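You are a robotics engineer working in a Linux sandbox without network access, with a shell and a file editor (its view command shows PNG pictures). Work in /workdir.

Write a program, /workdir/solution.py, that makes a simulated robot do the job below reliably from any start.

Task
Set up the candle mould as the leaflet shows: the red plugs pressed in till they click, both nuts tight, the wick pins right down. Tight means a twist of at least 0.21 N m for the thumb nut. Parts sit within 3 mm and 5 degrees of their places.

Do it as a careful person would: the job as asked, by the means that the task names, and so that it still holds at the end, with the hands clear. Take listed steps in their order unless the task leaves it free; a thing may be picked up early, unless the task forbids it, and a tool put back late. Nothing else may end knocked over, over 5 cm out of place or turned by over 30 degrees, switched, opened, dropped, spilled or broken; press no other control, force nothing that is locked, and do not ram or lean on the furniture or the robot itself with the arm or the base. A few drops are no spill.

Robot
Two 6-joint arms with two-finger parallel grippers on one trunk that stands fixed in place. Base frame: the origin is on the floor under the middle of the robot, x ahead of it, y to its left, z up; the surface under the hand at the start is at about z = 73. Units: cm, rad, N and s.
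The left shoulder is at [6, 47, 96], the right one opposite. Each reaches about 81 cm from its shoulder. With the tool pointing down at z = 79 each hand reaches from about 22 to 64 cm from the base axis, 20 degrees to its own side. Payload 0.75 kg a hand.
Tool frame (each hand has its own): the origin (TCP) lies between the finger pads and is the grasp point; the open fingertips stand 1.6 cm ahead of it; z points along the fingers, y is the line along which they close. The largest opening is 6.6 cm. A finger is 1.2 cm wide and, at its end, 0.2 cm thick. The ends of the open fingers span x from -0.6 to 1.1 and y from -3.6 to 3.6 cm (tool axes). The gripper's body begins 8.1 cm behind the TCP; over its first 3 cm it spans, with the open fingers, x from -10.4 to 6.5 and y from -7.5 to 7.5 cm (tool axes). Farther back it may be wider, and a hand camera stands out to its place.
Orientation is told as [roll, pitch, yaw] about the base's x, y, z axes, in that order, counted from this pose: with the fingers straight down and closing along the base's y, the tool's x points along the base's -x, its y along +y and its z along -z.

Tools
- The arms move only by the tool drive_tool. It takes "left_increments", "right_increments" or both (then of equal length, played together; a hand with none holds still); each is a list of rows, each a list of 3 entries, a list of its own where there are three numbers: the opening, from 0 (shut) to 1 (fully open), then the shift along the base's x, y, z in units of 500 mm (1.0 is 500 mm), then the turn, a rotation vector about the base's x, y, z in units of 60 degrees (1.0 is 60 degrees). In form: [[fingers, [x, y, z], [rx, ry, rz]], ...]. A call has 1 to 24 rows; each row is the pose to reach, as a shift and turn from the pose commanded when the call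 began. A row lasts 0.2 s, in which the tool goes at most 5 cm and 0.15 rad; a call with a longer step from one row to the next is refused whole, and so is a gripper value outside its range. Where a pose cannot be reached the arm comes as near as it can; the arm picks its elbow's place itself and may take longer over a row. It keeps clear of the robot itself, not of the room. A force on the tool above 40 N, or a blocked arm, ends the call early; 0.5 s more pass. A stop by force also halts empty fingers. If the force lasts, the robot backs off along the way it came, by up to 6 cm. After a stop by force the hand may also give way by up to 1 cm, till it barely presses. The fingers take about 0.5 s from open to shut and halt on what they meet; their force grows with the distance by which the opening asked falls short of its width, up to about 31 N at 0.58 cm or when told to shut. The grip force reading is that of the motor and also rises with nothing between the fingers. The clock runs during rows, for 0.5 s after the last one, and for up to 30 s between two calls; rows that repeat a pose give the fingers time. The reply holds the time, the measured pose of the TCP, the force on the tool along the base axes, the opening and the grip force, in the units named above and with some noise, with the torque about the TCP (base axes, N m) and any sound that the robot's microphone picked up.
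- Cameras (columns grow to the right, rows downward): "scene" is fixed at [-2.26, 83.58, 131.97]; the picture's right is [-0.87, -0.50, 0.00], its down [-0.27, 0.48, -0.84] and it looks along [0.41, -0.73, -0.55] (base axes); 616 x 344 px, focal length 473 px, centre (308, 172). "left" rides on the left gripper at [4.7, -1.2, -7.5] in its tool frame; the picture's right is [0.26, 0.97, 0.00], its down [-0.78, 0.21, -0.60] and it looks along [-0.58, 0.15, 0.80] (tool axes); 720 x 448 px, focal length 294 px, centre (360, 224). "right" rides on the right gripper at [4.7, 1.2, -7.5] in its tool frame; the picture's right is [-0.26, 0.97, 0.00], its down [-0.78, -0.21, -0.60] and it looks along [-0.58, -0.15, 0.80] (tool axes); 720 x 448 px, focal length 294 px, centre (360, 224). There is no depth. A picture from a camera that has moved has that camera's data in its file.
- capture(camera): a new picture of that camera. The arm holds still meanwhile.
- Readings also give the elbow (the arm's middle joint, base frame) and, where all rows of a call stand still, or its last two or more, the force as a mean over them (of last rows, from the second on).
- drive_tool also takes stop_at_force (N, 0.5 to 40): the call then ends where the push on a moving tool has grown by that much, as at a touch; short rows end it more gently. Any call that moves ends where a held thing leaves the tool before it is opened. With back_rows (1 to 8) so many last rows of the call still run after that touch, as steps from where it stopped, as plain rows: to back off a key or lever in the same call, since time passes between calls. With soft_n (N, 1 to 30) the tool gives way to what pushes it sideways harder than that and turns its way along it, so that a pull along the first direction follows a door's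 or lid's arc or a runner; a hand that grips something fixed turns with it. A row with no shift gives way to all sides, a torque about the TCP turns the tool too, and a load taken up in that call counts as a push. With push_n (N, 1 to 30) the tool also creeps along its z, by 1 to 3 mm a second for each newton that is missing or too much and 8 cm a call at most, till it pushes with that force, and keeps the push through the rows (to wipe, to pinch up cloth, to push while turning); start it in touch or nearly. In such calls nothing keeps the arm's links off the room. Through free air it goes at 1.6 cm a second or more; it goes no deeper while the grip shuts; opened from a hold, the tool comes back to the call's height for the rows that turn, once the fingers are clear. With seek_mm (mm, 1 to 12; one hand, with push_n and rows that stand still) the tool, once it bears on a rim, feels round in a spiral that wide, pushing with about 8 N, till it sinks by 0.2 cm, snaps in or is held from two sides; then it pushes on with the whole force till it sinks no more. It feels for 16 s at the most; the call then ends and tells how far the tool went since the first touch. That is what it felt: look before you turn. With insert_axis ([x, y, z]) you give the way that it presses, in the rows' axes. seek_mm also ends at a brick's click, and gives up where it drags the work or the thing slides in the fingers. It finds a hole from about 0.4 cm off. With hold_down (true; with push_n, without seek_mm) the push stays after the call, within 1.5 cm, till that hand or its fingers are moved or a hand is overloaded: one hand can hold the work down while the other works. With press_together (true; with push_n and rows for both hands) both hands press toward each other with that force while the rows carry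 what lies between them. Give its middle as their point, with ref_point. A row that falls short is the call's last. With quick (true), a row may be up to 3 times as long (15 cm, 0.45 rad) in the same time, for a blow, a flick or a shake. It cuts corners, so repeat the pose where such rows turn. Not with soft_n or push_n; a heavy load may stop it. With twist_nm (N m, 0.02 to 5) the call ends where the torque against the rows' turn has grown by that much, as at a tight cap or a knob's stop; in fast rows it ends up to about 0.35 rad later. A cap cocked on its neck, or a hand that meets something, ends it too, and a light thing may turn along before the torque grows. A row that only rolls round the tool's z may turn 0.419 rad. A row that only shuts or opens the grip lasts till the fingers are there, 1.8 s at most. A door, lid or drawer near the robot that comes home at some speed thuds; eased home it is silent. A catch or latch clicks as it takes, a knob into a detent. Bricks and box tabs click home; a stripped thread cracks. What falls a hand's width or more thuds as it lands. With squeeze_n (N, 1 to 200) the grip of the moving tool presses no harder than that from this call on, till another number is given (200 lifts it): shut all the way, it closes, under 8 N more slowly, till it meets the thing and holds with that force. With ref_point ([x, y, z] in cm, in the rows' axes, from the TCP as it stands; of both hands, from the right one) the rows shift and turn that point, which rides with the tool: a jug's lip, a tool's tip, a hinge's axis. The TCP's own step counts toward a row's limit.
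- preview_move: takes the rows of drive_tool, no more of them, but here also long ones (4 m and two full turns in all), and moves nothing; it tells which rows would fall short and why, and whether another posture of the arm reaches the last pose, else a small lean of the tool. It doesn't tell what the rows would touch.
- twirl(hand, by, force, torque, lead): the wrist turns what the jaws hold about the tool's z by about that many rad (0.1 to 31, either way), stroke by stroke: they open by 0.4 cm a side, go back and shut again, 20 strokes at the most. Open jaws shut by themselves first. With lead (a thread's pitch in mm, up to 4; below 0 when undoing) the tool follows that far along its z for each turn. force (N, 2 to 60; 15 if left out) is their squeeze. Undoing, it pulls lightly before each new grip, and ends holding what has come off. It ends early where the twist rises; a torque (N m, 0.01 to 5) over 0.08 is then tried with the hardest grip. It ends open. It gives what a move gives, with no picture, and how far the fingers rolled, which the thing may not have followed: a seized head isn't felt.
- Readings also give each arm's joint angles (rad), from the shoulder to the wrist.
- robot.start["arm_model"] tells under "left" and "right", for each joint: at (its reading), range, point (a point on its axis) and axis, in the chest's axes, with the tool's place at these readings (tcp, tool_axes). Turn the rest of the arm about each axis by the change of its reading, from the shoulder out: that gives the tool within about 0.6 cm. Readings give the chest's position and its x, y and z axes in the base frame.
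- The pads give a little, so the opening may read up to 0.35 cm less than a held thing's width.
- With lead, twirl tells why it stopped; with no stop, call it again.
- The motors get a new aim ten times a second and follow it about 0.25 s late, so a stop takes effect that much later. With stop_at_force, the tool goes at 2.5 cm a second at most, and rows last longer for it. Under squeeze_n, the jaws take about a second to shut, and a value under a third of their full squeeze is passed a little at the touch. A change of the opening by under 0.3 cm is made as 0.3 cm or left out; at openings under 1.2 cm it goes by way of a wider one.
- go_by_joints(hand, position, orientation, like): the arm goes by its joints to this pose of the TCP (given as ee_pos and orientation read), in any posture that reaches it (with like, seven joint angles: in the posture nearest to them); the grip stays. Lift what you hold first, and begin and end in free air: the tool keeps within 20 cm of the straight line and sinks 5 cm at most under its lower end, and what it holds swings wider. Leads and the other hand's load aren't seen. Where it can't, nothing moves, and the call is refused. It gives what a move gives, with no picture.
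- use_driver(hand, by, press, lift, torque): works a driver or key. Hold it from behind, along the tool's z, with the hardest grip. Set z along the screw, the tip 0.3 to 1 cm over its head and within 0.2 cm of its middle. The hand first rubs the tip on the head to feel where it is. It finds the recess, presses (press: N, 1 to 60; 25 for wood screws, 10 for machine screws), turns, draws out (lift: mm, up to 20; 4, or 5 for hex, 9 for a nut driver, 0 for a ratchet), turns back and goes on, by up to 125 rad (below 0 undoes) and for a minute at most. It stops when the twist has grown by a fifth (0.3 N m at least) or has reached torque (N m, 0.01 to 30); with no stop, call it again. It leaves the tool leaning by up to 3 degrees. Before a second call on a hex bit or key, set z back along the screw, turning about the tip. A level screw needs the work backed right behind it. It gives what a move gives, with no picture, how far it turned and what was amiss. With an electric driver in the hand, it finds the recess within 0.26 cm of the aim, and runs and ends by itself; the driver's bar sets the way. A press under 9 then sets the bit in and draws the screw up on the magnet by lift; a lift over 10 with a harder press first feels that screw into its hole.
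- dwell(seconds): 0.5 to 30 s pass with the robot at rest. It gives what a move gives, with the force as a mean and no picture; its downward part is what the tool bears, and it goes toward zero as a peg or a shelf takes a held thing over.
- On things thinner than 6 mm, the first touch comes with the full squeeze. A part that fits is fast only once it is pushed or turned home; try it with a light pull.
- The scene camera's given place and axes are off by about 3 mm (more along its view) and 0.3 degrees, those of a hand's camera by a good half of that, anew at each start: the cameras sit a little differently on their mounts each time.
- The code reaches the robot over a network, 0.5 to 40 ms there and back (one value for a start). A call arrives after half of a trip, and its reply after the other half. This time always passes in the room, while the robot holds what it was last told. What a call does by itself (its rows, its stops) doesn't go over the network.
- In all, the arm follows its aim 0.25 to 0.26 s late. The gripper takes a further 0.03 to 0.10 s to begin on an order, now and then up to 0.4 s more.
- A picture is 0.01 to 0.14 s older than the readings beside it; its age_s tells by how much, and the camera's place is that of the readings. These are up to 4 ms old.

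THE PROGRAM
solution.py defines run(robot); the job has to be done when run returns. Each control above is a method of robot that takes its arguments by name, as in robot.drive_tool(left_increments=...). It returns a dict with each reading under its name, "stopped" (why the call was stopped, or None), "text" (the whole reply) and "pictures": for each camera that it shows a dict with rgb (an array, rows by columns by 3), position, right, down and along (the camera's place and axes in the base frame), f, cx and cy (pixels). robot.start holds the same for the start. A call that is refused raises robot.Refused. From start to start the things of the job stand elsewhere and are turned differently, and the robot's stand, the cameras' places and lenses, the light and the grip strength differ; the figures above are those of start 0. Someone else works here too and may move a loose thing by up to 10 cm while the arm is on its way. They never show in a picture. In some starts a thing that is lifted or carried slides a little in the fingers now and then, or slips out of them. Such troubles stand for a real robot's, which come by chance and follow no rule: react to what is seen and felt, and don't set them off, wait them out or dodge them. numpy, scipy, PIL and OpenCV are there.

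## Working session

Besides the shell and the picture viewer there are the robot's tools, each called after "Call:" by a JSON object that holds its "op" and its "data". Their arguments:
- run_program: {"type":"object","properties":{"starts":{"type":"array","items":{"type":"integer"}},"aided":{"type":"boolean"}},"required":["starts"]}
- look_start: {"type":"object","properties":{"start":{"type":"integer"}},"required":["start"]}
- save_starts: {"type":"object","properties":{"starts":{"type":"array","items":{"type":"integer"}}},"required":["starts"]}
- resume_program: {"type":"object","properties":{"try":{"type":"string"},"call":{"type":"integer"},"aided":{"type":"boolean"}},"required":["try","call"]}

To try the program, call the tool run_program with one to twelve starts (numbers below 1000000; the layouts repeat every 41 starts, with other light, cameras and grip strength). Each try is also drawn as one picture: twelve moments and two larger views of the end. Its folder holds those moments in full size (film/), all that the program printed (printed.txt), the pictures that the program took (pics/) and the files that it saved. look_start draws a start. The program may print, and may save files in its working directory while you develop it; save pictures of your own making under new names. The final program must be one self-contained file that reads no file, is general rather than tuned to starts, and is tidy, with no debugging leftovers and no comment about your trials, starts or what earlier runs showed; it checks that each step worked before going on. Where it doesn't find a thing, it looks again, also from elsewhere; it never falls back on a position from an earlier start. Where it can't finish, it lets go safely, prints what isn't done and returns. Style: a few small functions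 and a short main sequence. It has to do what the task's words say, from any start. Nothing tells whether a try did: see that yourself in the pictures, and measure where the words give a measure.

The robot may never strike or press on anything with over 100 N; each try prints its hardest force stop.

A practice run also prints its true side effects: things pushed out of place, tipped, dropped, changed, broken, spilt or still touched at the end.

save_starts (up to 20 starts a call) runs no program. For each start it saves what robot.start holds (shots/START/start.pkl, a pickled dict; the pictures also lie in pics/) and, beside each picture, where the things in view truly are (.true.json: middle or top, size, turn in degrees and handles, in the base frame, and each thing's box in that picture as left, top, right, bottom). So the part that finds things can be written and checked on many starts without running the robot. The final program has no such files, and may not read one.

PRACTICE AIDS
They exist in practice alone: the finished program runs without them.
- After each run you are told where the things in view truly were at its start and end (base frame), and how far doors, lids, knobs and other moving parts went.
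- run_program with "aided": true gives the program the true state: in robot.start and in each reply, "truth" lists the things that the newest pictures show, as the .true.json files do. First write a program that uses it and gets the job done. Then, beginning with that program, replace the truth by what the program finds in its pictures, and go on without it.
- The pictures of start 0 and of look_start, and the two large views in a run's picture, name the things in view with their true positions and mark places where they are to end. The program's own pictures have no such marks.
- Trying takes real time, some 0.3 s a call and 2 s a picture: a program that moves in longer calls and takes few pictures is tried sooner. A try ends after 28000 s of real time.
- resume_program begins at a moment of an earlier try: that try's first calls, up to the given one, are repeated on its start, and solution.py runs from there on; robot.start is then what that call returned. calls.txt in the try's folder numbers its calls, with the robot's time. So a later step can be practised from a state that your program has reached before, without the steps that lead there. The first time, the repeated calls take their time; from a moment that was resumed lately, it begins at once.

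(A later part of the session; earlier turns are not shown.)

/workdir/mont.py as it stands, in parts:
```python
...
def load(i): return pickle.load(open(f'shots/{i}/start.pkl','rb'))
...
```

```bash
cd /workdir; cat > stats.py <<'E'
import pickle,json,numpy as np
names=set()
for i in range(43):
    s=pickle.load(open(f'shots/{i}/start.pkl','rb'))
    t=json.load(open(f'shots/{i}/pics/000_scene.true.json'))['things']
    d={}
    for x in t:
        names.add((x['name'],tuple(x.get('size',[]))))
        d.setdefault(x['name'],[]).append(x)
    f=lambda n,y=False:' '.join('(%.0f,%.0f%s)'%(x['centre'][0],x['centre'][1],(',%d'%x['yaw'] if y else '')) for x in d.get(n,[]))
    sh=s['arm_model']['left']['point'][1]; 
    z=d['rubber plug'][0]['foot_top_z'][0]
    print(i,'z',z,'sh',sh,s['arm_model']['right']['point'][1][1],s['chest position'],'L',np.round(s['left_ee_pos']),'R',np.round(s['right_ee_pos']))
    print('   pan',f('pouring pan',1),'bar',f('wick bar',1),'tube',f('mould tube'),'pin',f('wick pin'),'plug',f('rubber plug'),'nut',f('thumb nut'))
print(names)
E
python3 stats.py
```

```text
0 z 73.0 sh [6.0, 47.0, 0.0] -47.0 [-0.01, -0.01, 96.0] L [ 41.  23. 101.] R [ 35. -69. 100.]
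   pan (32,11,-97) bar (44,12,92) tube (46,-24) (49,-15) (57,13) pin (58,-10) (58,-13) (58,-16) (58,-20) plug (33,40) (30,31) (50,32) (40,34) nut (60,42) (56,29)
1 z 73.0 sh [6.0, 47.0, 0.0] -47.0 [-0.01, 0.0, 96.01] L [ 35.   4. 101.] R [ 37. -36. 108.]
   pan (32,-9,-84) bar (40,-20,-85) tube (56,-5) (44,-42) (34,-36) (49,-33) pin (58,-30) (58,-33) (58,-36) (58,-40) plug (35,18) (32,11) (48,18) (42,5) nut (62,18) (56,9)
2 z 73.0 sh [6.0, 47.0, 0.0] -47.0 [0.0, 0.0, 96.01] L [ 28.   5. 104.] R [ 34. -24. 107.]
   pan (29,-10,-95) bar (37,-12,-94) tube (36,-33) (46,-42) (46,-34) (52,-13) pin (53,-24) (53,-28) (53,-31) (53,-35) plug (28,22) (32,8) (36,22) (32,16) nut (49,22) (53,15)
3 z 73.0 sh [6.0, 47.0, 0.0] -47.0 [0.01, -0.02, 96.01] L [ 33.  11. 101.] R [ 33. -25. 104.]
   pan  bar (34,-9,85) tube (33,-37) (32,-28) (46,-18) (43,-40) pin (48,-24) (48,-28) (48,-31) (48,-35) plug (34,21) (34,9) nut (46,8) (48,15)
4 z 73.0 sh [6.0, 47.0, 0.0] -47.0 [0.01, -0.02, 96.01] L [ 33.  13. 101.] R [ 33. -12. 101.]
   pan (31,5,89) bar (41,8,-101) tube (56,1) (44,-13) (37,-33) (57,-7) pin (58,-14) (58,-18) (58,-21) (58,-25) plug (32,38) (35,25) (35,31) (45,29) nut (52,26) (55,20)
5 z 73.0 sh [6.0, 47.0, 0.0] -47.0 [-0.01, 0.0, 96.01] L [ 32.  15. 101.] R [ 33. -13. 101.]
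   pan (34,0,-91) bar (40,0,-90) tube (40,-30) (43,-23) (45,-3) (56,-9) pin (58,-20) (58,-23) (58,-26) (58,-30) plug (33,28) (32,19) (44,27) (43,19) nut (56,24) (57,3)
6 z 73.0 sh [6.0, 47.0, 0.0] -47.0 [0.0, -0.0, 96.0] L [ 29.   3. 107.] R [ 30. -18. 111.]
   pan (25,-12,-89) bar (31,-13,-85) tube (35,-37) (47,-40) (52,-20) (60,-40) pin (53,-30) (53,-33) (53,-36) (53,-40) plug (27,17) (26,6) (35,21) (40,11) nut (42,19) (51,16)
7 z 73.0 sh [6.0, 47.0, 0.0] -47.0 [-0.01, -0.01, 96.0] L [ 33.  14. 106.] R [ 32. -15. 103.]
   pan (32,-7,-95) bar (42,3,-98) tube (55,-10) (35,-26) (51,-35) (56,-2) pin (58,-14) (58,-18) (58,-21) (58,-25) plug (36,34) (34,26) (46,35) (33,14) nut (53,32) (49,26)
8 z 73.0 sh [6.0, 47.0, 0.0] -47.0 [-0.01, 0.0, 95.98] L [ 33.  13. 101.] R [ 31. -17. 109.]
   pan (26,-4,-90) bar (34,-4,-96) tube (42,-34) (35,-28) (51,-3) (46,-26) pin (53,-20) (53,-23) (53,-26) (53,-30) plug (30,29) (24,20) (50,22) (32,19) nut (49,30) (50,6)
9 z 73.0 sh [6.0, 47.0, 0.0] -47.0 [-0.0, 0.0, 96.0] L [ 31.  16. 103.] R [ 33. -13. 101.]
   pan (28,12,94) bar (38,6,-92) tube (39,-18) (31,-19) (50,-31) (33,-7) pin (53,-10) (53,-13) (53,-16) (53,-20) plug (27,38) (27,30) (43,30) (37,23) nut (51,37) (52,21)
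10 z 73.0 sh [6.0, 47.0, 0.0] -47.0 [0.0, 0.01, 96.0] L [ 35.   4. 101.] R [ 36. -31. 110.]
   pan (24,-4,-88) bar (32,-5,-93) tube (46,-7) (32,-23) (52,-41) (48,-19) pin (48,-24) (48,-28) (48,-31) (48,-35) plug (20,24) (26,16) (27,24) (39,13) nut (32,18) (48,18)
11 z 73.0 sh [6.0, 47.0, 0.0] -47.0 [-0.01, -0.01, 96.01] L [ 33.  12. 101.] R [ 31. -17. 110.]
   pan (27,-4,-94) bar (37,2,100) tube (53,-39) (33,-30) (36,-21) (52,-13) pin (53,-20) (53,-23) (53,-26) (53,-30) plug (27,27) (33,29) (42,31) (50,16) nut (48,29) (51,23)
12 z 73.0 sh [6.0, 47.0, 0.0] -47.0 [-0.0, -0.01, 96.0] L [ 35.   5. 101.] R [ 37. -34. 111.]
   pan (37,-13,-84) bar (47,-7,-86) tube (61,-17) (45,-42) (50,-34) (36,-37) pin (63,-24) (63,-28) (63,-31) (63,-35) plug (38,24) (40,16) (52,16) (46,15) nut (71,23) (40,6)
13 z 73.0 sh [6.0, 47.0, 0.0] -47.0 [0.01, -0.01, 96.0] L [ 33.  13. 105.] R [ 35. -22. 104.]
   pan (26,-2,-86) bar (35,5,-85) tube (58,-38) (43,-25) (32,-28) (34,-41) pin (53,-20) (53,-23) (53,-26) (53,-30) plug (26,28) (25,19) (49,28) (36,25) nut (58,28) (49,21)
14 z 73.0 sh [6.0, 47.0, 0.0] -47.0 [-0.01, 0.0, 95.99] L [ 29.   5. 104.] R [ 32. -27. 111.]
   pan (38,-1,-80) bar (41,-31,-89) tube (56,-17) (31,-26) (46,-36) (34,-33) pin (58,-24) (58,-28) (58,-31) (58,-35) plug (36,24) (37,18) (43,24) (56,12) nut (50,22) (58,-2)
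15 z 73.0 sh [6.0, 47.0, 0.0] -47.0 [0.01, 0.01, 96.0] L [ 35.   7. 101.] R [ 29. -20. 112.]
   pan  bar (30,-0,-81) tube (47,-2) (33,-38) (30,-18) (28,-28) pin (48,-20) (48,-23) (48,-26) (48,-30) plug (22,30) (36,27) (48,12) nut (48,30) (47,6)
16 z 73.0 sh [6.0, 47.0, 0.0] -47.0 [-0.0, 0.01, 96.02] L [ 35.   2. 101.] R [ 34. -30. 111.]
   pan (31,-25,-86) bar (41,-12,-87) tube (50,-58) (38,-51) (57,-24) (44,-37) pin (58,-34) (58,-38) (58,-41) (58,-45) plug (36,13) (34,0) (45,13) (45,7) nut (58,12) (54,6)
17 z 73.0 sh [6.0, 47.0, 0.0] -47.0 [0.01, 0.01, 96.01] L [ 28.   5. 105.] R [ 35. -30. 107.]
   pan (33,-7,-96) bar (40,-6,-92) tube (44,-31) (31,-30) (48,-45) (56,-12) pin (58,-24) (58,-28) (58,-31) (58,-35) plug (33,22) (34,12) (41,24) (45,13) nut (48,23) (45,6)
18 z 73.0 sh [6.0, 47.0, 0.0] -47.0 [0.0, -0.0, 96.0] L [ 27.  11. 108.] R [ 32. -72. 106.]
   pan (36,2,-90) bar (62,18,96) tube (55,-43) (48,-10) (45,-4) (45,-29) pin (63,-20) (63,-23) (63,-26) (63,-30) plug (38,27) (42,20) (53,30) (48,10) nut (53,22) (48,18)
19 z 73.0 sh [6.0, 47.0, 0.0] -47.0 [-0.0, 0.01, 96.01] L [ 35.  30. 104.] R [ 34.  -9. 101.]
   pan (29,10,-88) bar (38,8,87) tube (39,-12) (45,-26) (51,18) (46,-11) pin (53,-10) (53,-13) (53,-16) (53,-20) plug (31,36) (31,29) (39,35) (41,28) nut (48,33) (50,26)
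20 z 73.0 sh [6.0, 47.0, 0.0] -47.0 [-0.01, 0.01, 96.0] L [ 33.  12. 101.] R [ 28.  -9. 107.]
   pan (28,-6,-66) bar (46,15,-93) tube (28,-29) (37,-38) (42,-15) (42,-30) pin (48,-14) (48,-18) (48,-21) (48,-25) plug (23,33) (29,32) (24,13) nut (41,35) (39,27)
21 z 73.0 sh [6.0, 47.0, 0.0] -47.0 [-0.0, -0.0, 95.99] L [ 33.  13. 101.] R [ 32. -15. 105.]
   pan (28,-10,-84) bar (36,-8,-86) tube (46,-34) (29,-38) (51,-6) (38,-26) pin (53,-20) (53,-23) (53,-26) (53,-30) plug (28,26) (35,14) (39,28) (28,19) nut (51,26) (51,20)
22 z 73.0 sh [6.0, 47.0, 0.0] -47.0 [-0.0, 0.0, 96.0] L [ 34.   8. 101.] R [ 28. -21. 111.]
   pan (28,-10,-90) bar (39,-10,-91) tube (28,-35) (46,-33) (52,-18) (66,-45) pin (53,-30) (53,-33) (53,-36) (53,-40) plug (27,18) (26,10) (36,18) (35,9) nut (54,18) (43,12)
23 z 73.0 sh [6.0, 47.0, 0.0] -47.0 [0.0, 0.01, 96.0] L [ 33.  13. 101.] R [ 36. -21. 101.]
   pan (25,-3,-88) bar (35,-2,-98) tube (41,-37) (43,-27) (33,-20) (30,-35) pin (53,-20) (53,-23) (53,-26) (53,-30) plug (34,30) (31,18) (45,21) (41,29) nut (51,22) (52,16)
24 z 73.0 sh [6.0, 47.0, 0.0] -47.0 [0.01, -0.0, 96.0] L [ 33.  13. 101.] R [ 33. -13. 106.]
   pan (32,-3,-87) bar (39,8,-91) tube (45,-13) (45,-27) (32,-22) (50,-36) pin (58,-14) (58,-18) (58,-21) (58,-25) plug (32,33) (31,23) (44,34) (39,27) nut (63,31) (44,11)
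25 z 73.0 sh [6.0, 47.0, 0.0] -47.0 [0.03, -0.01, 96.0] L [ 33.  13. 101.] R [ 30. -20. 111.]
   pan (28,-2,-87) bar (38,1,-81) tube (44,-22) (65,-27) (31,-22) (32,-34) pin (53,-20) (53,-23) (53,-26) (53,-30) plug (27,28) (25,17) (38,28) (35,21) nut (48,23) (40,21)
26 z 73.0 sh [6.0, 47.0, 0.0] -47.0 [0.01, -0.01, 96.01] L [ 34.  11. 104.] R [ 37. -20. 101.]
   pan (23,-2,-98) bar (32,3,-93) tube (62,-27) (37,-26) (31,-19) (42,-16) pin (48,-14) (48,-18) (48,-21) (48,-25) plug (25,32) (23,22) (43,26) (33,23) nut (45,35) (48,15)
27 z 73.0 sh [6.0, 47.0, 0.0] -47.0 [0.0, -0.01, 96.01] L [ 27.  12. 109.] R [ 26. -13. 110.]
   pan (30,0,79) bar (53,16,88) tube (38,-26) (51,-11) (31,-22) (44,-23) pin (53,-20) (53,-23) (53,-26) (53,-30) plug (28,30) (26,19) (35,31) (37,18) nut (41,28) (47,23)
28 z 73.0 sh [6.0, 47.0, 0.0] -47.0 [-0.01, 0.01, 96.0] L [ 34.  10. 101.] R [ 36. -21. 104.]
   pan (33,-11,-86) bar (42,-3,-85) tube (46,-35) (56,-9) (52,-41) (43,-28) pin (58,-20) (58,-23) (58,-26) (58,-30) plug (32,26) (31,18) (45,29) (40,21) nut (54,29) (52,21)
29 z 73.0 sh [6.0, 47.0, 0.0] -47.0 [-0.01, -0.01, 96.0] L [ 31.  17. 107.] R [ 28.  -5. 105.]
   pan (21,3,-92) bar (31,4,-100) tube (30,-25) (33,-18) (47,7) (40,-20) pin (48,-14) (48,-18) (48,-21) (48,-25) plug (20,31) (20,21) (40,33) (29,26) nut (47,33) (41,26)
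30 z 73.0 sh [6.0, 47.0, 0.0] -47.0 [0.0, -0.01, 96.01] L [ 37.  19. 103.] R [ 34.  -9. 101.]
   pan (32,3,-96) bar (42,1,-101) tube (50,-15) (44,-35) (58,13) (40,-23) pin (58,-14) (58,-18) (58,-21) (58,-25) plug (34,34) (42,19) (43,37) (48,30) nut (66,28) (64,21)
31 z 73.0 sh [6.0, 47.0, 0.0] -47.0 [0.01, -0.01, 96.0] L [ 28.   6. 106.] R [ 38. -25. 107.]
   pan (37,-10,-91) bar (44,-4,-84) tube (56,-33) (56,-49) (42,-38) (73,-39) pin (63,-30) (63,-33) (63,-36) (63,-40) plug (37,18) (36,10) (46,14) (52,7) nut (68,18) (58,11)
32 z 73.0 sh [6.0, 47.0, 0.0] -47.0 [-0.02, 0.0, 95.99] L [ 34.  10. 101.] R [ 32. -16. 107.]
   pan (27,1,-95) bar (37,-2,-93) tube (52,-37) (29,-23) (36,-20) (43,-24) pin (53,-20) (53,-23) (53,-26) (53,-30) plug (29,28) (26,20) (39,29) (45,21) nut (51,20) (52,2)
33 z 73.0 sh [6.0, 47.0, 0.0] -47.0 [-0.0, 0.0, 95.99] L [ 28.   8. 105.] R [ 37. -20. 101.]
   pan (33,-5,-96) bar (44,-3,85) tube (56,-4) (31,-31) (44,-25) (38,-26) pin (58,-24) (58,-28) (58,-31) (58,-35) plug (33,21) (35,14) (42,21) (50,20) nut (57,16) (47,15)
34 z 73.0 sh [6.0, 47.0, 0.0] -47.0 [0.0, -0.02, 96.0] L [ 32.  15. 107.] R [ 37. -20. 101.]
   pan (25,8,-91) bar (35,4,-87) tube (31,-32) (33,-20) (55,-28) (39,-19) pin (48,-14) (48,-18) (48,-21) (48,-25) plug (24,34) (24,27) (32,32) (40,26) nut (38,32) (47,23)
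35 z 73.0 sh [6.0, 47.0, 0.0] -47.0 [-0.01, -0.01, 96.0] L [ 33.  13. 104.] R [ 32. -14. 105.]
   pan (27,3,-88) bar (33,2,-90) tube (51,8) (41,-10) (31,-20) (43,-27) pin (53,-14) (53,-18) (53,-21) (53,-25) plug (30,32) (28,24) (48,30) (38,26) nut (55,30) (52,19)
36 z 73.0 sh [6.0, 47.0, 0.0] -47.0 [0.02, 0.01, 96.01] L [ 32.  14. 101.] R [ 31. -17. 109.]
   pan (30,5,-90) bar (38,4,98) tube (49,-24) (57,-35) (41,-32) (57,-9) pin (58,-14) (58,-18) (58,-21) (58,-25) plug (33,30) (34,23) (56,27) (40,24) nut (66,28) (48,23)
37 z 73.0 sh [6.0, 47.0, 0.0] -47.0 [0.02, -0.0, 96.0] L [ 26.  13. 108.] R [ 32. -73. 108.]
   pan (32,3,-99) bar (41,3,-98) tube (68,-22) (38,-26) (36,-34) (54,-20) pin (58,-14) (58,-18) (58,-21) (58,-25) plug (31,34) (32,22) (42,31) (39,22) nut (48,33) (54,23)
38 z 73.0 sh [6.0, 47.0, 0.0] -47.0 [0.01, -0.0, 95.98] L [ 33.  13. 101.] R [ 32. -73. 105.]
   pan (33,-3,82) bar (43,-7,-89) tube (34,-30) (56,-6) (49,-32) (65,-29) pin (58,-14) (58,-18) (58,-21) (58,-25) plug (31,35) (43,17) (35,25) (44,30) nut (57,29) (51,30)
39 z 73.0 sh [6.0, 47.0, 0.0] -47.0 [0.0, 0.0, 96.0] L [ 28.   8. 108.] R [ 31. -18. 110.]
   pan (29,-5,-93) bar (40,-4,-91) tube (39,-32) (38,-46) (47,-36) (41,-26) pin (53,-24) (53,-28) (53,-31) (53,-35) plug (25,25) (30,13) (37,22) (38,14) nut (54,24) (46,22)
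40 z 73.0 sh [6.0, 47.0, 0.0] -47.0 [0.01, 0.01, 96.02] L [ 34.  11. 104.] R [ 31. -73. 100.]
   pan (34,-5,-84) bar (44,-9,-81) tube (45,-35) (43,-29) (52,-20) pin (58,-20) (58,-23) (58,-26) (58,-30) plug (33,29) (37,16) (47,33) (44,12) nut (42,23) (52,25)
41 z 73.0 sh [6.0, 47.0, 0.0] -47.0 [0.0, -0.02, 96.01] L [ 26.  12. 107.] R [ 34. -11. 104.]
   pan (32,11,-97) bar (44,12,92) tube (46,-24) (49,-15) (33,-20) (57,13) pin (58,-10) (58,-13) (58,-16) (58,-20) plug (33,40) (30,31) (50,32) (40,34) nut (60,42) (56,29)
42 z 73.0 sh [6.0, 47.0, 0.0] -47.0 [-0.01, -0.03, 96.0] L [ 29.   2. 106.] R [ 43. -35. 105.]
   pan (32,-9,-84) bar (40,-20,-85) tube (56,-5) (44,-42) (34,-36) (49,-33) pin (58,-30) (58,-33) (58,-36) (58,-40) plug (35,18) (32,11) (48,18) (42,5) nut (62,18) (56,9)
{('wick bar', (27.0, 2.0, 1.2)), ('wick pin', (1.4, 1.4, 13.0)), ('mould tube', (3.5, 3.5, 8.5)), ('beeswax tealight', (3.9, 3.9, 1.6)), ('mould leaflet', (42.0, 19.3, 26.5)), ('thumb nut', (3.0, 3.0, 1.5)), ('rubber plug', (4.0, 4.0, 2.4)), ('green gift box left lid wing', ()), ('tea packet', (6.0, 4.4, 1.8)), ('pouring pan', (27.0, 5.2, 1.4))}
```

```bash
cd /workdir; cat > solution.py <<'E'
import numpy as np, pickle
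from scipy.spatial.transform import Rotation as Rot
R0=np.diag([-1.,1,-1])
def pose(r,h): return np.array(r[h+'_ee_pos']), Rot.from_euler('xyz',r[h+'_orientation']).as_matrix()@R0
def run(robot):
    st={'r':robot.start}
    def go(h,p,rpy,g=1):
        R=Rot.from_euler('xyz',rpy).as_matrix()@R0
        p0,Rn=pose(st['r'],h)
        d=np.array(p)-p0; w=Rot.from_matrix(R@Rn.T).as_rotvec()
        n=int(max(np.linalg.norm(d)/3,np.linalg.norm(w)/0.12))+1
        rows=[[g,list(d*k/n/50),list(w*k/n/(np.pi/3))] for k in range(1,n+1)]
        rows+=[rows[-1]]*2
        st['r']=robot.drive_tool(**{h+'_increments':rows})
        print('go',p,rpy); print(st['r']['text']); print(st['r'].keys(), st['r']['pictures'].keys())
    def cap(c):
        r=robot.capture(camera=c); print(r['text']); print(r.keys()); 
        if 'truth' in r: print(r['truth'])
    go('left',[45,20,105],[0,-0.6,0]); cap('left')
    go('left',[52,15,105],[0,-0.5,0]); cap('left')
    go('left',[56,20,102],[0,-0.5,0]); cap('left')
    go('left',[56,8,102],[0,-0.5,0]); cap('left')
    go('left',[58,14,100],[0,-0.2,0]); cap('left')
    go('left',[50,14,98],[0,0.2,0]); cap('left')
    go('left',[46,20,92],[0,0,0]); cap('left')
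    go('left',[40,20,92],[0,0,0]); cap('left')
    cap('scene')
E
```

```text
(no output)
```

Call:
{"op": "run_program", "data": {"starts": [0], "aided": true}}

```text
start 0: the program ran to its end; ended at 12 s after 17 calls; force stops 0; side effects: none; picture: runs/005_start0/film.png
truly, at the start (base frame, cm): pouring pan middle [31.5, 11.0, 73.7], turned -97.0 degrees; wick bar middle [44.0, 12.5, 73.6], turned 92.0 degrees; mould tube middle [45.5, -23.8, 77.2], turned 6.0 degrees; wick pin middle [58.2, -9.5, 80.0], turned -90.0 degrees; mould tube middle [49.3, -15.2, 77.2], turned 97.0 degrees; wick pin middle [58.2, -12.9, 80.0], turned -90.0 degrees; wick pin middle [58.2, -16.3, 80.0], turned -90.0 degrees; mould tube middle [56.8, 13.0, 77.2], turned -106.0 degrees; wick pin middle [58.2, -19.7, 80.0], turned -90.0 degrees; rubber plug middle [32.9, 40.2, 74.2], turned -1.0 degrees; rubber plug middle [30.2, 31.3, 74.2], turned -100.0 degrees; rubber plug middle [50.0, 32.2, 74.2], turned 154.0 degrees; rubber plug middle [40.4, 33.9, 74.2], turned -95.0 degrees; thumb nut middle [59.5, 41.8, 73.7], turned -148.0 degrees; thumb nut middle [56.2, 29.2, 73.7], turned -164.0 degrees; green gift box left lid wing middle [33.0, -64.6, 73.1], turned to 0.0 degrees (shut 90.0, open 0.0)
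truly, at the end (base frame, cm): pouring pan middle [31.5, 11.0, 73.7], turned -97.0 degrees; wick bar middle [44.0, 12.5, 73.6], turned 92.0 degrees; mould tube middle [45.5, -23.8, 77.2], turned 6.0 degrees; mould tube middle [49.3, -15.2, 77.2], turned 97.0 degrees; wick pin middle [58.2, -12.9, 80.0], turned -90.0 degrees; mould tube middle [56.8, 13.0, 77.2], turned -106.0 degrees; wick pin middle [58.2, -19.7, 80.0], turned -90.0 degrees; rubber plug middle [32.9, 40.2, 74.2], turned -1.0 degrees; rubber plug middle [30.2, 31.3, 74.2], turned -100.0 degrees; rubber plug middle [50.0, 32.2, 74.2], turned 154.0 degrees; rubber plug middle [40.4, 33.9, 74.2], turned -95.0 degrees; thumb nut middle [59.5, 41.8, 73.7], turned -148.0 degrees; thumb nut middle [56.2, 29.2, 73.7], turned -164.0 degrees; green gift box left lid wing middle [33.0, -64.6, 73.1], turned to 0.0 degrees (shut 90.0, open 0.0); green gift box left back ear middle [31.9, -73.8, 73.1], turned to 0.0 degrees (shut 90.0, open 0.0); green gift box lid middle [43.0, -64.9, 73.1], turned to -0.0 degrees (shut 90.0, open 0.0)
truly, parts that move: green gift box left lid wing turns from 90 (shut) to 0 (open) degrees: 0 at the start, 0 to 0 on the way, 0 at the end; green gift box left back ear turns from 90 (shut) to 0 (open) degrees: 0 at the start, 0 to 0 on the way, 0 at the end; green gift box lid turns from 90 (shut) to 0 (open) degrees: -0 at the start, -0 to -0 on the way, -0 at the end
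urns', 'axis': [0.0, 1.0, 0.0], 'pivot': [34.8, -64.9, 73.1], 'now': 0.0, 'shut_open': [90.0, 0.0]}]
taken
dict_keys(['stopped', 'text', 'taken', 'truth', 'pictures'])
[{'name': 'pouring pan', 'centre': [31.5, 11.0, 73.7], 'size': [27.0, 5.2, 1.4], 'yaw': -97.0, 'tilt': 0, 'foot_top_z': [73.0, 74.4]}, {'name': 'wick bar', 'centre': [44.0, 12.5, 73.6], 'size': [27.0, 2.0, 1.2], 'yaw': 92.0, 'tilt': 0, 'foot_top_z': [73.0, 74.2]}, {'name': 'mould tube', 'centre': [45.5, -23.8, 77.2], 'size': [3.5, 3.5, 8.5], 'yaw': 6.0, 'tilt': 0, 'foot_top_z': [73.0, 81.5]}, {'name': 'mould tube', 'centre': [49.3, -15.2, 77.2], 'size': [3.5, 3.5, 8.5], 'yaw': 97.0, 'tilt': 0, 'foot_top_z': [73.0, 81.5]}, {'name': 'wick pin', 'centre': [58.2, -12.9, 80.0], 'size': [1.4, 1.4, 13.0], 'yaw': -90.0, 'tilt': 1, 'foot_top_z': [73.5, 86.5]}, {'name': 'mould tube', 'centre': [56.8, 13.0, 77.2], 'size': [3.5, 3.5, 8.5], 'yaw': -106.0, 'tilt': 0, 'foot_top_z': [73.0, 81.5]}, {'name': 'wick pin', 'centre': [58.2, -19.7, 80.0], 'size': [1.4, 1.4, 13.0], 'yaw': -90.0, 'tilt': 1, 'foot_top_z': [73.5, 86.5]}, {'name': 'rubber plug', 'centre': [32.9, 40.2, 74.2], 'size': [4.0, 4.0, 2.4], 'yaw': -1.0, 'tilt': 0, 'foot_top_z': [73.0, 75.4]}, {'name': 'rubber plug', 'centre': [30.2, 31.3, 74.2], 'size': [4.0, 4.0, 2.4], 'yaw': -100.0, 'tilt': 0, 'foot_top_z': [73.0, 75.4]}, {'name': 'rubber plug', 'centre': [50.0, 32.2, 74.2], 'size': [4.0, 4.0, 2.4], 'yaw': 154.0, 'tilt': 0, 'foot_top_z': [73.0, 75.4]}, {'name': 'rubber plug', 'centre': [40.4, 33.9, 74.2], 'size': [4.0, 4.0, 2.4], 'yaw': -95.0, 'tilt': 0, 'foot_top_z': [73.0, 75.4]}, {'name': 'thumb nut', 'centre': [59.5, 41.8, 73.7], 'size': [3.0, 3.0, 1.5], 'yaw': -148.0, 'tilt': 0, 'foot_top_z': [73.0, 74.5]}, {'name': 'thumb nut', 'centre': [56.2, 29.2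, 73.7], 'size': [3.0, 3.0, 1.5], 'yaw': -164.0, 'tilt': 0, 'foot_top_z': [73.0, 74.5]}, {'name': 'green gift box left lid wing', 'centre': [33.0, -64.6, 73.1], 'handles': [[31.5, -63.5, 73.1]], 'moves': 'turns', 'axis': [0.0, 1.0, 0.0], 'pivot': [34.8, -64.9, 73.1], 'now': 0.0, 'shut_open': [90.0, 0.0]}, {'name': 'green gift box left back ear', 'centre': [31.9, -73.8, 73.1], 'handles': [[32.9, -71.7, 73.1]], 'moves': 'turns', 'axis': [1.0, 0.0, 0.0], 'pivot': [31.8, -76.6, 73.1], 'now': 0.0, 'shut_open': [90.0, 0.0]}, {'name': 'green gift box lid', 'centre': [43.0, -64.9, 73.1], 'moves': 'turns', 'axis': [1.0, 0.0, 0.0], 'pivot': [43.0, -71.4, 73.1], 'now': -0.0, 'shut_open': [90.0, 0.0]}]
```

```bash
cd /workdir; ls runs/005_start0 runs/005_start0/pics; grep -v "^\[{" runs/005_start0/printed.txt | grep -E "^go|left_|time|dict_keys" | cut -c1-300 | head -100; cat runs/005_start0/calls.txt | cut -c1-200
```

```text
runs/005_start0:
calls.txt
film
film.png
pics
printed.txt
solution.py

runs/005_start0/pics:
000_left.json
000_left.png
000_right.json
000_right.png
000_scene.json
000_scene.png
002_left.json
002_left.png
004_left.json
004_left.png
007_left.json
007_left.png
009_left.json
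009_left.png
011_left.json
011_left.png
013_left.json
013_left.png
016_left.json
016_left.png
018_left.json
018_left.png
019_scene.json
019_scene.png
go [45, 20, 105] [0, -0.6, 0]
time_s: 2.2
left_ee_pos: [45.39, 20.01, 104.39]
left_orientation: [0.009, -0.588, -0.012]
left_contact_force: [2.8, -2.3, 0.2]
left_mean force: [2.16, -1.98, 0.68]
left_ft_torque: [0.05, 0.05, -0.01]
left_grip_width: 6.59
left_finger_force: 0.2
left_joint angles: [0.763, 0.117, 0.0, 1.59, -0.463, 1.038, 0.909]
left_elbow: [12.8, 40.5, 125.1]
dict_keys(['stopped', 'text', 'time_s', 'left_ee_pos', 'left_orientation', 'left_contact_force', 'left_mean force', 'left_ft_torque', 'left_grip_width', 'left_finger_force', 'left_joint angles', 'left_elbow', 'right_ee_pos', 'right_orientation', 'right_contact_force', 'right_mean force', 'right_ft_t
dict_keys(['stopped', 'text', 'taken', 'truth', 'pictures'])
go [52, 15, 105] [0, -0.5, 0]
time_s: 3.7
left_ee_pos: [51.21, 14.94, 105.12]
left_orientation: [-0.01, -0.512, 0.004]
left_contact_force: [-3.1, 2.8, -0.6]
left_mean force: [-2.37, 1.7, -1.2]
left_ft_torque: [-0.02, -0.06, 0.02]
left_grip_width: 6.59
left_finger_force: 0.1
left_joint angles: [0.733, 0.424, 0.0, 1.093, -0.346, 1.246, 0.782]
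left_elbow: [19.19, 35.1, 120.9]
dict_keys(['stopped', 'text', 'time_s', 'left_ee_pos', 'left_orientation', 'left_contact_force', 'left_mean force', 'left_ft_torque', 'left_grip_width', 'left_finger_force', 'left_joint angles', 'left_elbow', 'right_ee_pos', 'right_orientation', 'right_contact_force', 'right_mean force', 'right_ft_t
dict_keys(['stopped', 'text', 'taken', 'truth', 'pictures'])
go [56, 20, 102] [0, -0.5, 0]
time_s: 5.3
left_ee_pos: [56.48, 20.2, 102.56]
left_orientation: [-0.007, -0.51, 0.007]
left_contact_force: [-0.7, -0.6, 0.4]
left_mean force: [0.12, 0.14, 1.17]
left_ft_torque: [-0.04, 0.01, 0.01]
left_grip_width: 6.59
left_finger_force: 0.1
left_joint angles: [0.581, 0.464, 0.0, 1.112, -0.295, 1.145, 0.651]
left_elbow: [21.68, 36.7, 120.21]
dict_keys(['stopped', 'text', 'time_s', 'left_ee_pos', 'left_orientation', 'left_contact_force', 'left_mean force', 'left_ft_torque', 'left_grip_width', 'left_finger_force', 'left_joint angles', 'left_elbow', 'right_ee_pos', 'right_orientation', 'right_contact_force', 'right_mean force', 'right_ft_t
dict_keys(['stopped', 'text', 'taken', 'truth', 'pictures'])
go [56, 8, 102] [0, -0.5, 0]
time_s: 6.8
left_ee_pos: [56.02, 8.91, 101.29]
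left_orientation: [0.019, -0.48, -0.009]
left_contact_force: [-2.6, 2.1, 0.6]
left_ft_torque: [-0.06, 0.02, 0.05]
left_grip_width: 6.59
left_finger_force: 0.1
left_joint angles: [0.754, 0.953, 0.0, 0.262, -0.333, 1.574, 0.689]
left_elbow: [26.31, 27.91, 108.5]
dict_keys(['stopped', 'text', 'time_s', 'left_ee_pos', 'left_orientation', 'left_contact_force', 'left_ft_torque', 'left_grip_width', 'left_finger_force', 'left_joint angles', 'left_elbow', 'left hand out of reach, approached as far as the arm can', 'right_ee_pos', 'right_orientation', 'right_contac
dict_keys(['stopped', 'text', 'taken', 'truth', 'pictures'])
go [58, 14, 100] [0, -0.2, 0]
time_s: 7.6
left_ee_pos: [55.99, 8.82, 101.59]
left_orientation: [0.009, -0.481, -0.006]
left_contact_force: [0.0, -0.1, 0.2]
left_ft_torque: [-0.02, -0.04, 0.02]
left_grip_width: 6.59
left_finger_force: 0.1
left_joint angles: [0.754, 0.969, 0.0, 0.22, -0.326, 1.593, 0.684]
left_elbow: [26.5, 27.79, 108.11]
dict_keys(['stopped', 'text', 'time_s', 'left_ee_pos', 'left_orientation', 'left_contact_force', 'left_ft_torque', 'left_grip_width', 'left_finger_force', 'left_joint angles', 'left_elbow', 'left hand out of reach, approached as far as the arm can', 'right_ee_pos', 'right_orientation', 'right_contac
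dict_keys(['stopped', 'text', 'taken', 'truth', 'pictures'])
go [50, 14, 98] [0, 0.2, 0]
time_s: 8.3
left_ee_pos: [55.24, 9.55, 100.94]
left_orientation: [0.018, -0.414, -0.009]
left_contact_force: [-2.2, 2.4, -1.7]
left_ft_torque: [0.0, -0.04, 0.02]
left_grip_width: 6.59
left_finger_force: 0.0
left_joint angles: [0.742, 0.944, 0.0, 0.272, -0.284, 1.621, 0.677]
left_elbow: [26.51, 28.2, 108.8]
dict_keys(['stopped', 'text', 'time_s', 'left_ee_pos', 'left_orientation', 'left_contact_force', 'left_ft_torque', 'left_grip_width', 'left_finger_force', 'left_joint angles', 'left_elbow', 'left hand out of reach, approached as far as the arm can', 'right_ee_pos', 'right_orientation', 'right_contac
dict_keys(['stopped', 'text', 'taken', 'truth', 'pictures'])
go [46, 20, 92] [0, 0, 0]
time_s: 10.6
left_ee_pos: [45.9, 20.03, 91.72]
left_orientation: [0.0, 0.003, 0.014]
left_contact_force: [2.8, -2.7, -0.3]
left_mean force: [2.55, -2.17, -0.29]
left_ft_torque: [0.06, 0.01, 0.03]
left_grip_width: 6.59
left_finger_force: 0.1
left_joint angles: [0.593, 0.487, 0.0, 1.354, 0.002, 1.304, 0.607]
left_elbow: [21.98, 36.19, 119.7]
dict_keys(['stopped', 'text', 'time_s', 'left_ee_pos', 'left_orientation', 'left_contact_force', 'left_mean force', 'left_ft_torque', 'left_grip_width', 'left_finger_force', 'left_joint angles', 'left_elbow', 'right_ee_pos', 'right_orientation', 'right_contact_force', 'right_mean force', 'right_ft_t
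dict_keys(['stopped', 'text', 'taken', 'truth', 'pictures'])
go [40, 20, 92] [0, 0, 0]
time_s: 11.9
left_ee_pos: [40.09, 20.26, 92.29]
left_orientation: [-0.003, -0.002, -0.004]
left_contact_force: [2.7, -1.5, 0.3]
left_mean force: [2.09, -1.48, -0.19]
left_ft_torque: [0.02, 0.04, -0.02]
left_grip_width: 6.59
left_finger_force: 0.0
left_joint angles: [0.665, 0.321, 0.0, 1.602, 0.002, 1.216, 0.658]
left_elbow: [17.9, 37.69, 122.61]
dict_keys(['stopped', 'text', 'time_s', 'left_ee_pos', 'left_orientation', 'left_contact_force', 'left_mean force', 'left_ft_torque', 'left_grip_width', 'left_finger_force', 'left_joint angles', 'left_elbow', 'right_ee_pos', 'right_orientation', 'right_contact_force', 'right_mean force', 'right_ft_t
1 2.2 s drive_tool
2 2.2 s capture
3 3.7 s drive_tool
4 3.7 s capture
5 5.3 s drive_tool
6 5.3 s capture
7 6.8 s drive_tool
8 6.8 s capture
9 7.6 s drive_tool
10 7.6 s capture
11 8.3 s drive_tool
12 8.3 s capture
13 10.6 s drive_tool
14 10.6 s capture
15 11.9 s drive_tool
16 11.9 s capture
17 12.0 s capture
```

```bash
cd /workdir; python3 -c "
import cv2
for n in ['002','004','007','009']:
    im=cv2.imread(f'runs/005_start0/pics/{n}_left.png')[::-1,::-1]
    cv2.imwrite(f'v/a{n}.png',cv2.resize(im,None,fx=2,fy=2,interpolation=cv2.INTER_CUBIC))
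im=cv2.imread('shots/0/pics/000_scene.png')[0:220,80:320]
cv2.imwrite('v/b.png',cv2.resize(im,None,fx=4,fy=4,interpolation=cv2.INTER_CUBIC))
"
```

```text
(no output)
```

View /workdir/v/a004.png

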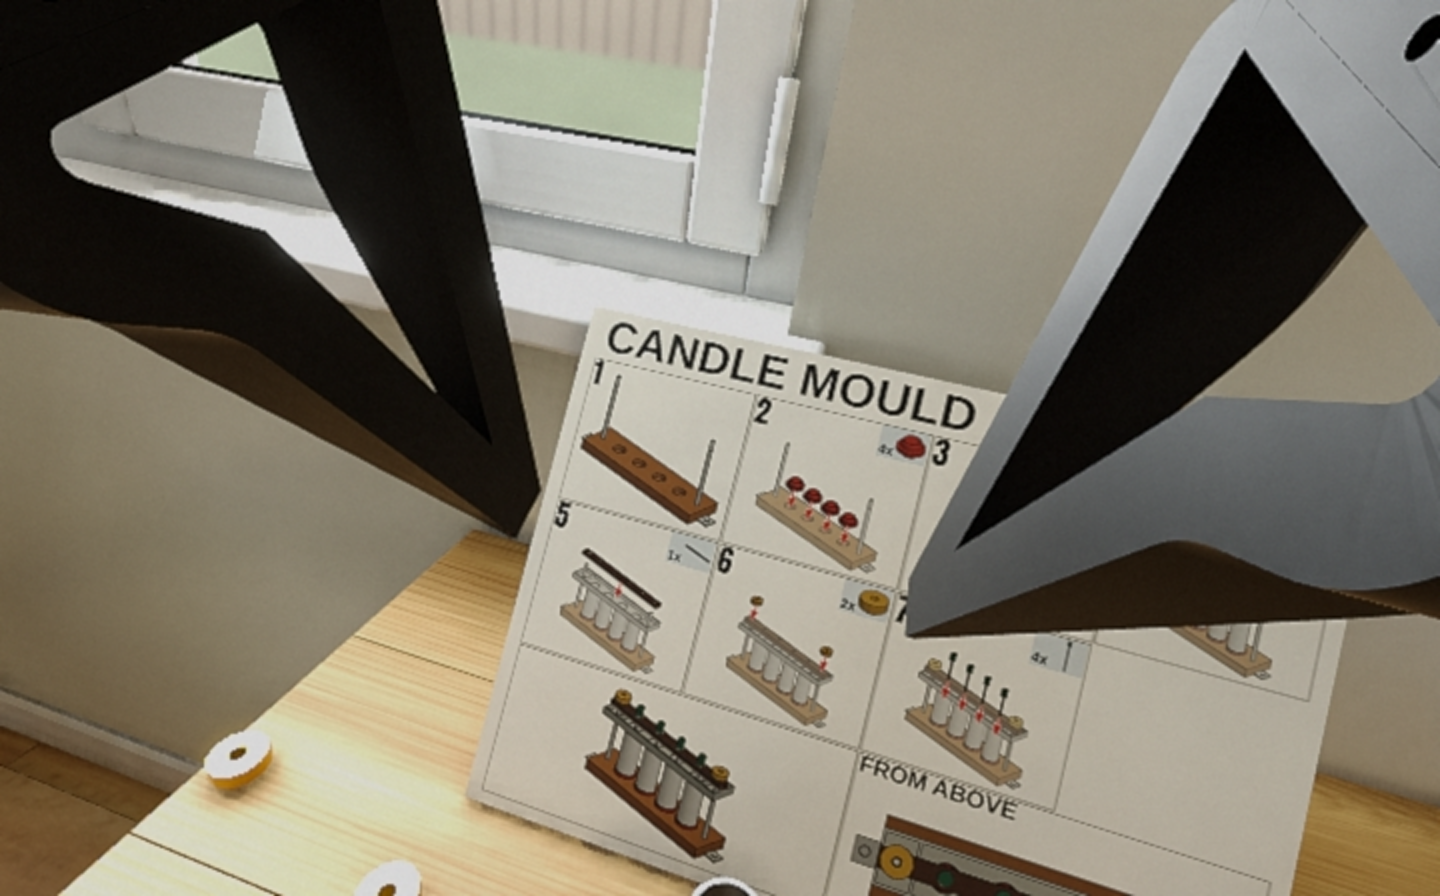

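View /workdir/v/a009.png

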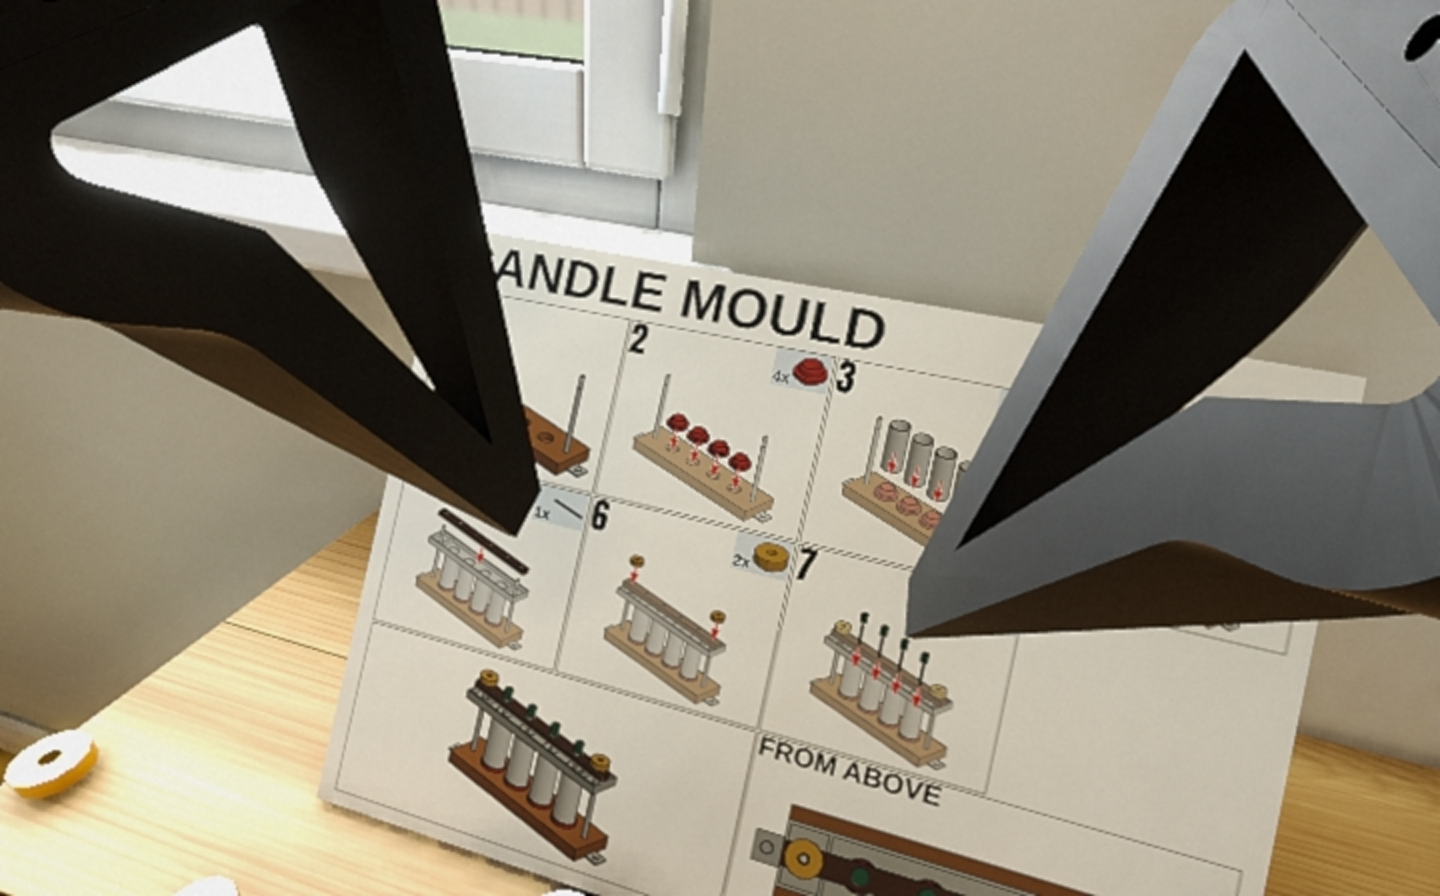

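```bash
cd /workdir; python3 -c "
import cv2
for n in ['016','018','013']:
    im=cv2.imread(f'runs/005_start0/pics/{n}_left.png')[::-1,::-1]
    cv2.imwrite(f'v/a{n}.png',cv2.resize(im,None,fx=2,fy=2,interpolation=cv2.INTER_CUBIC))
"
```

```text
(no output)
```

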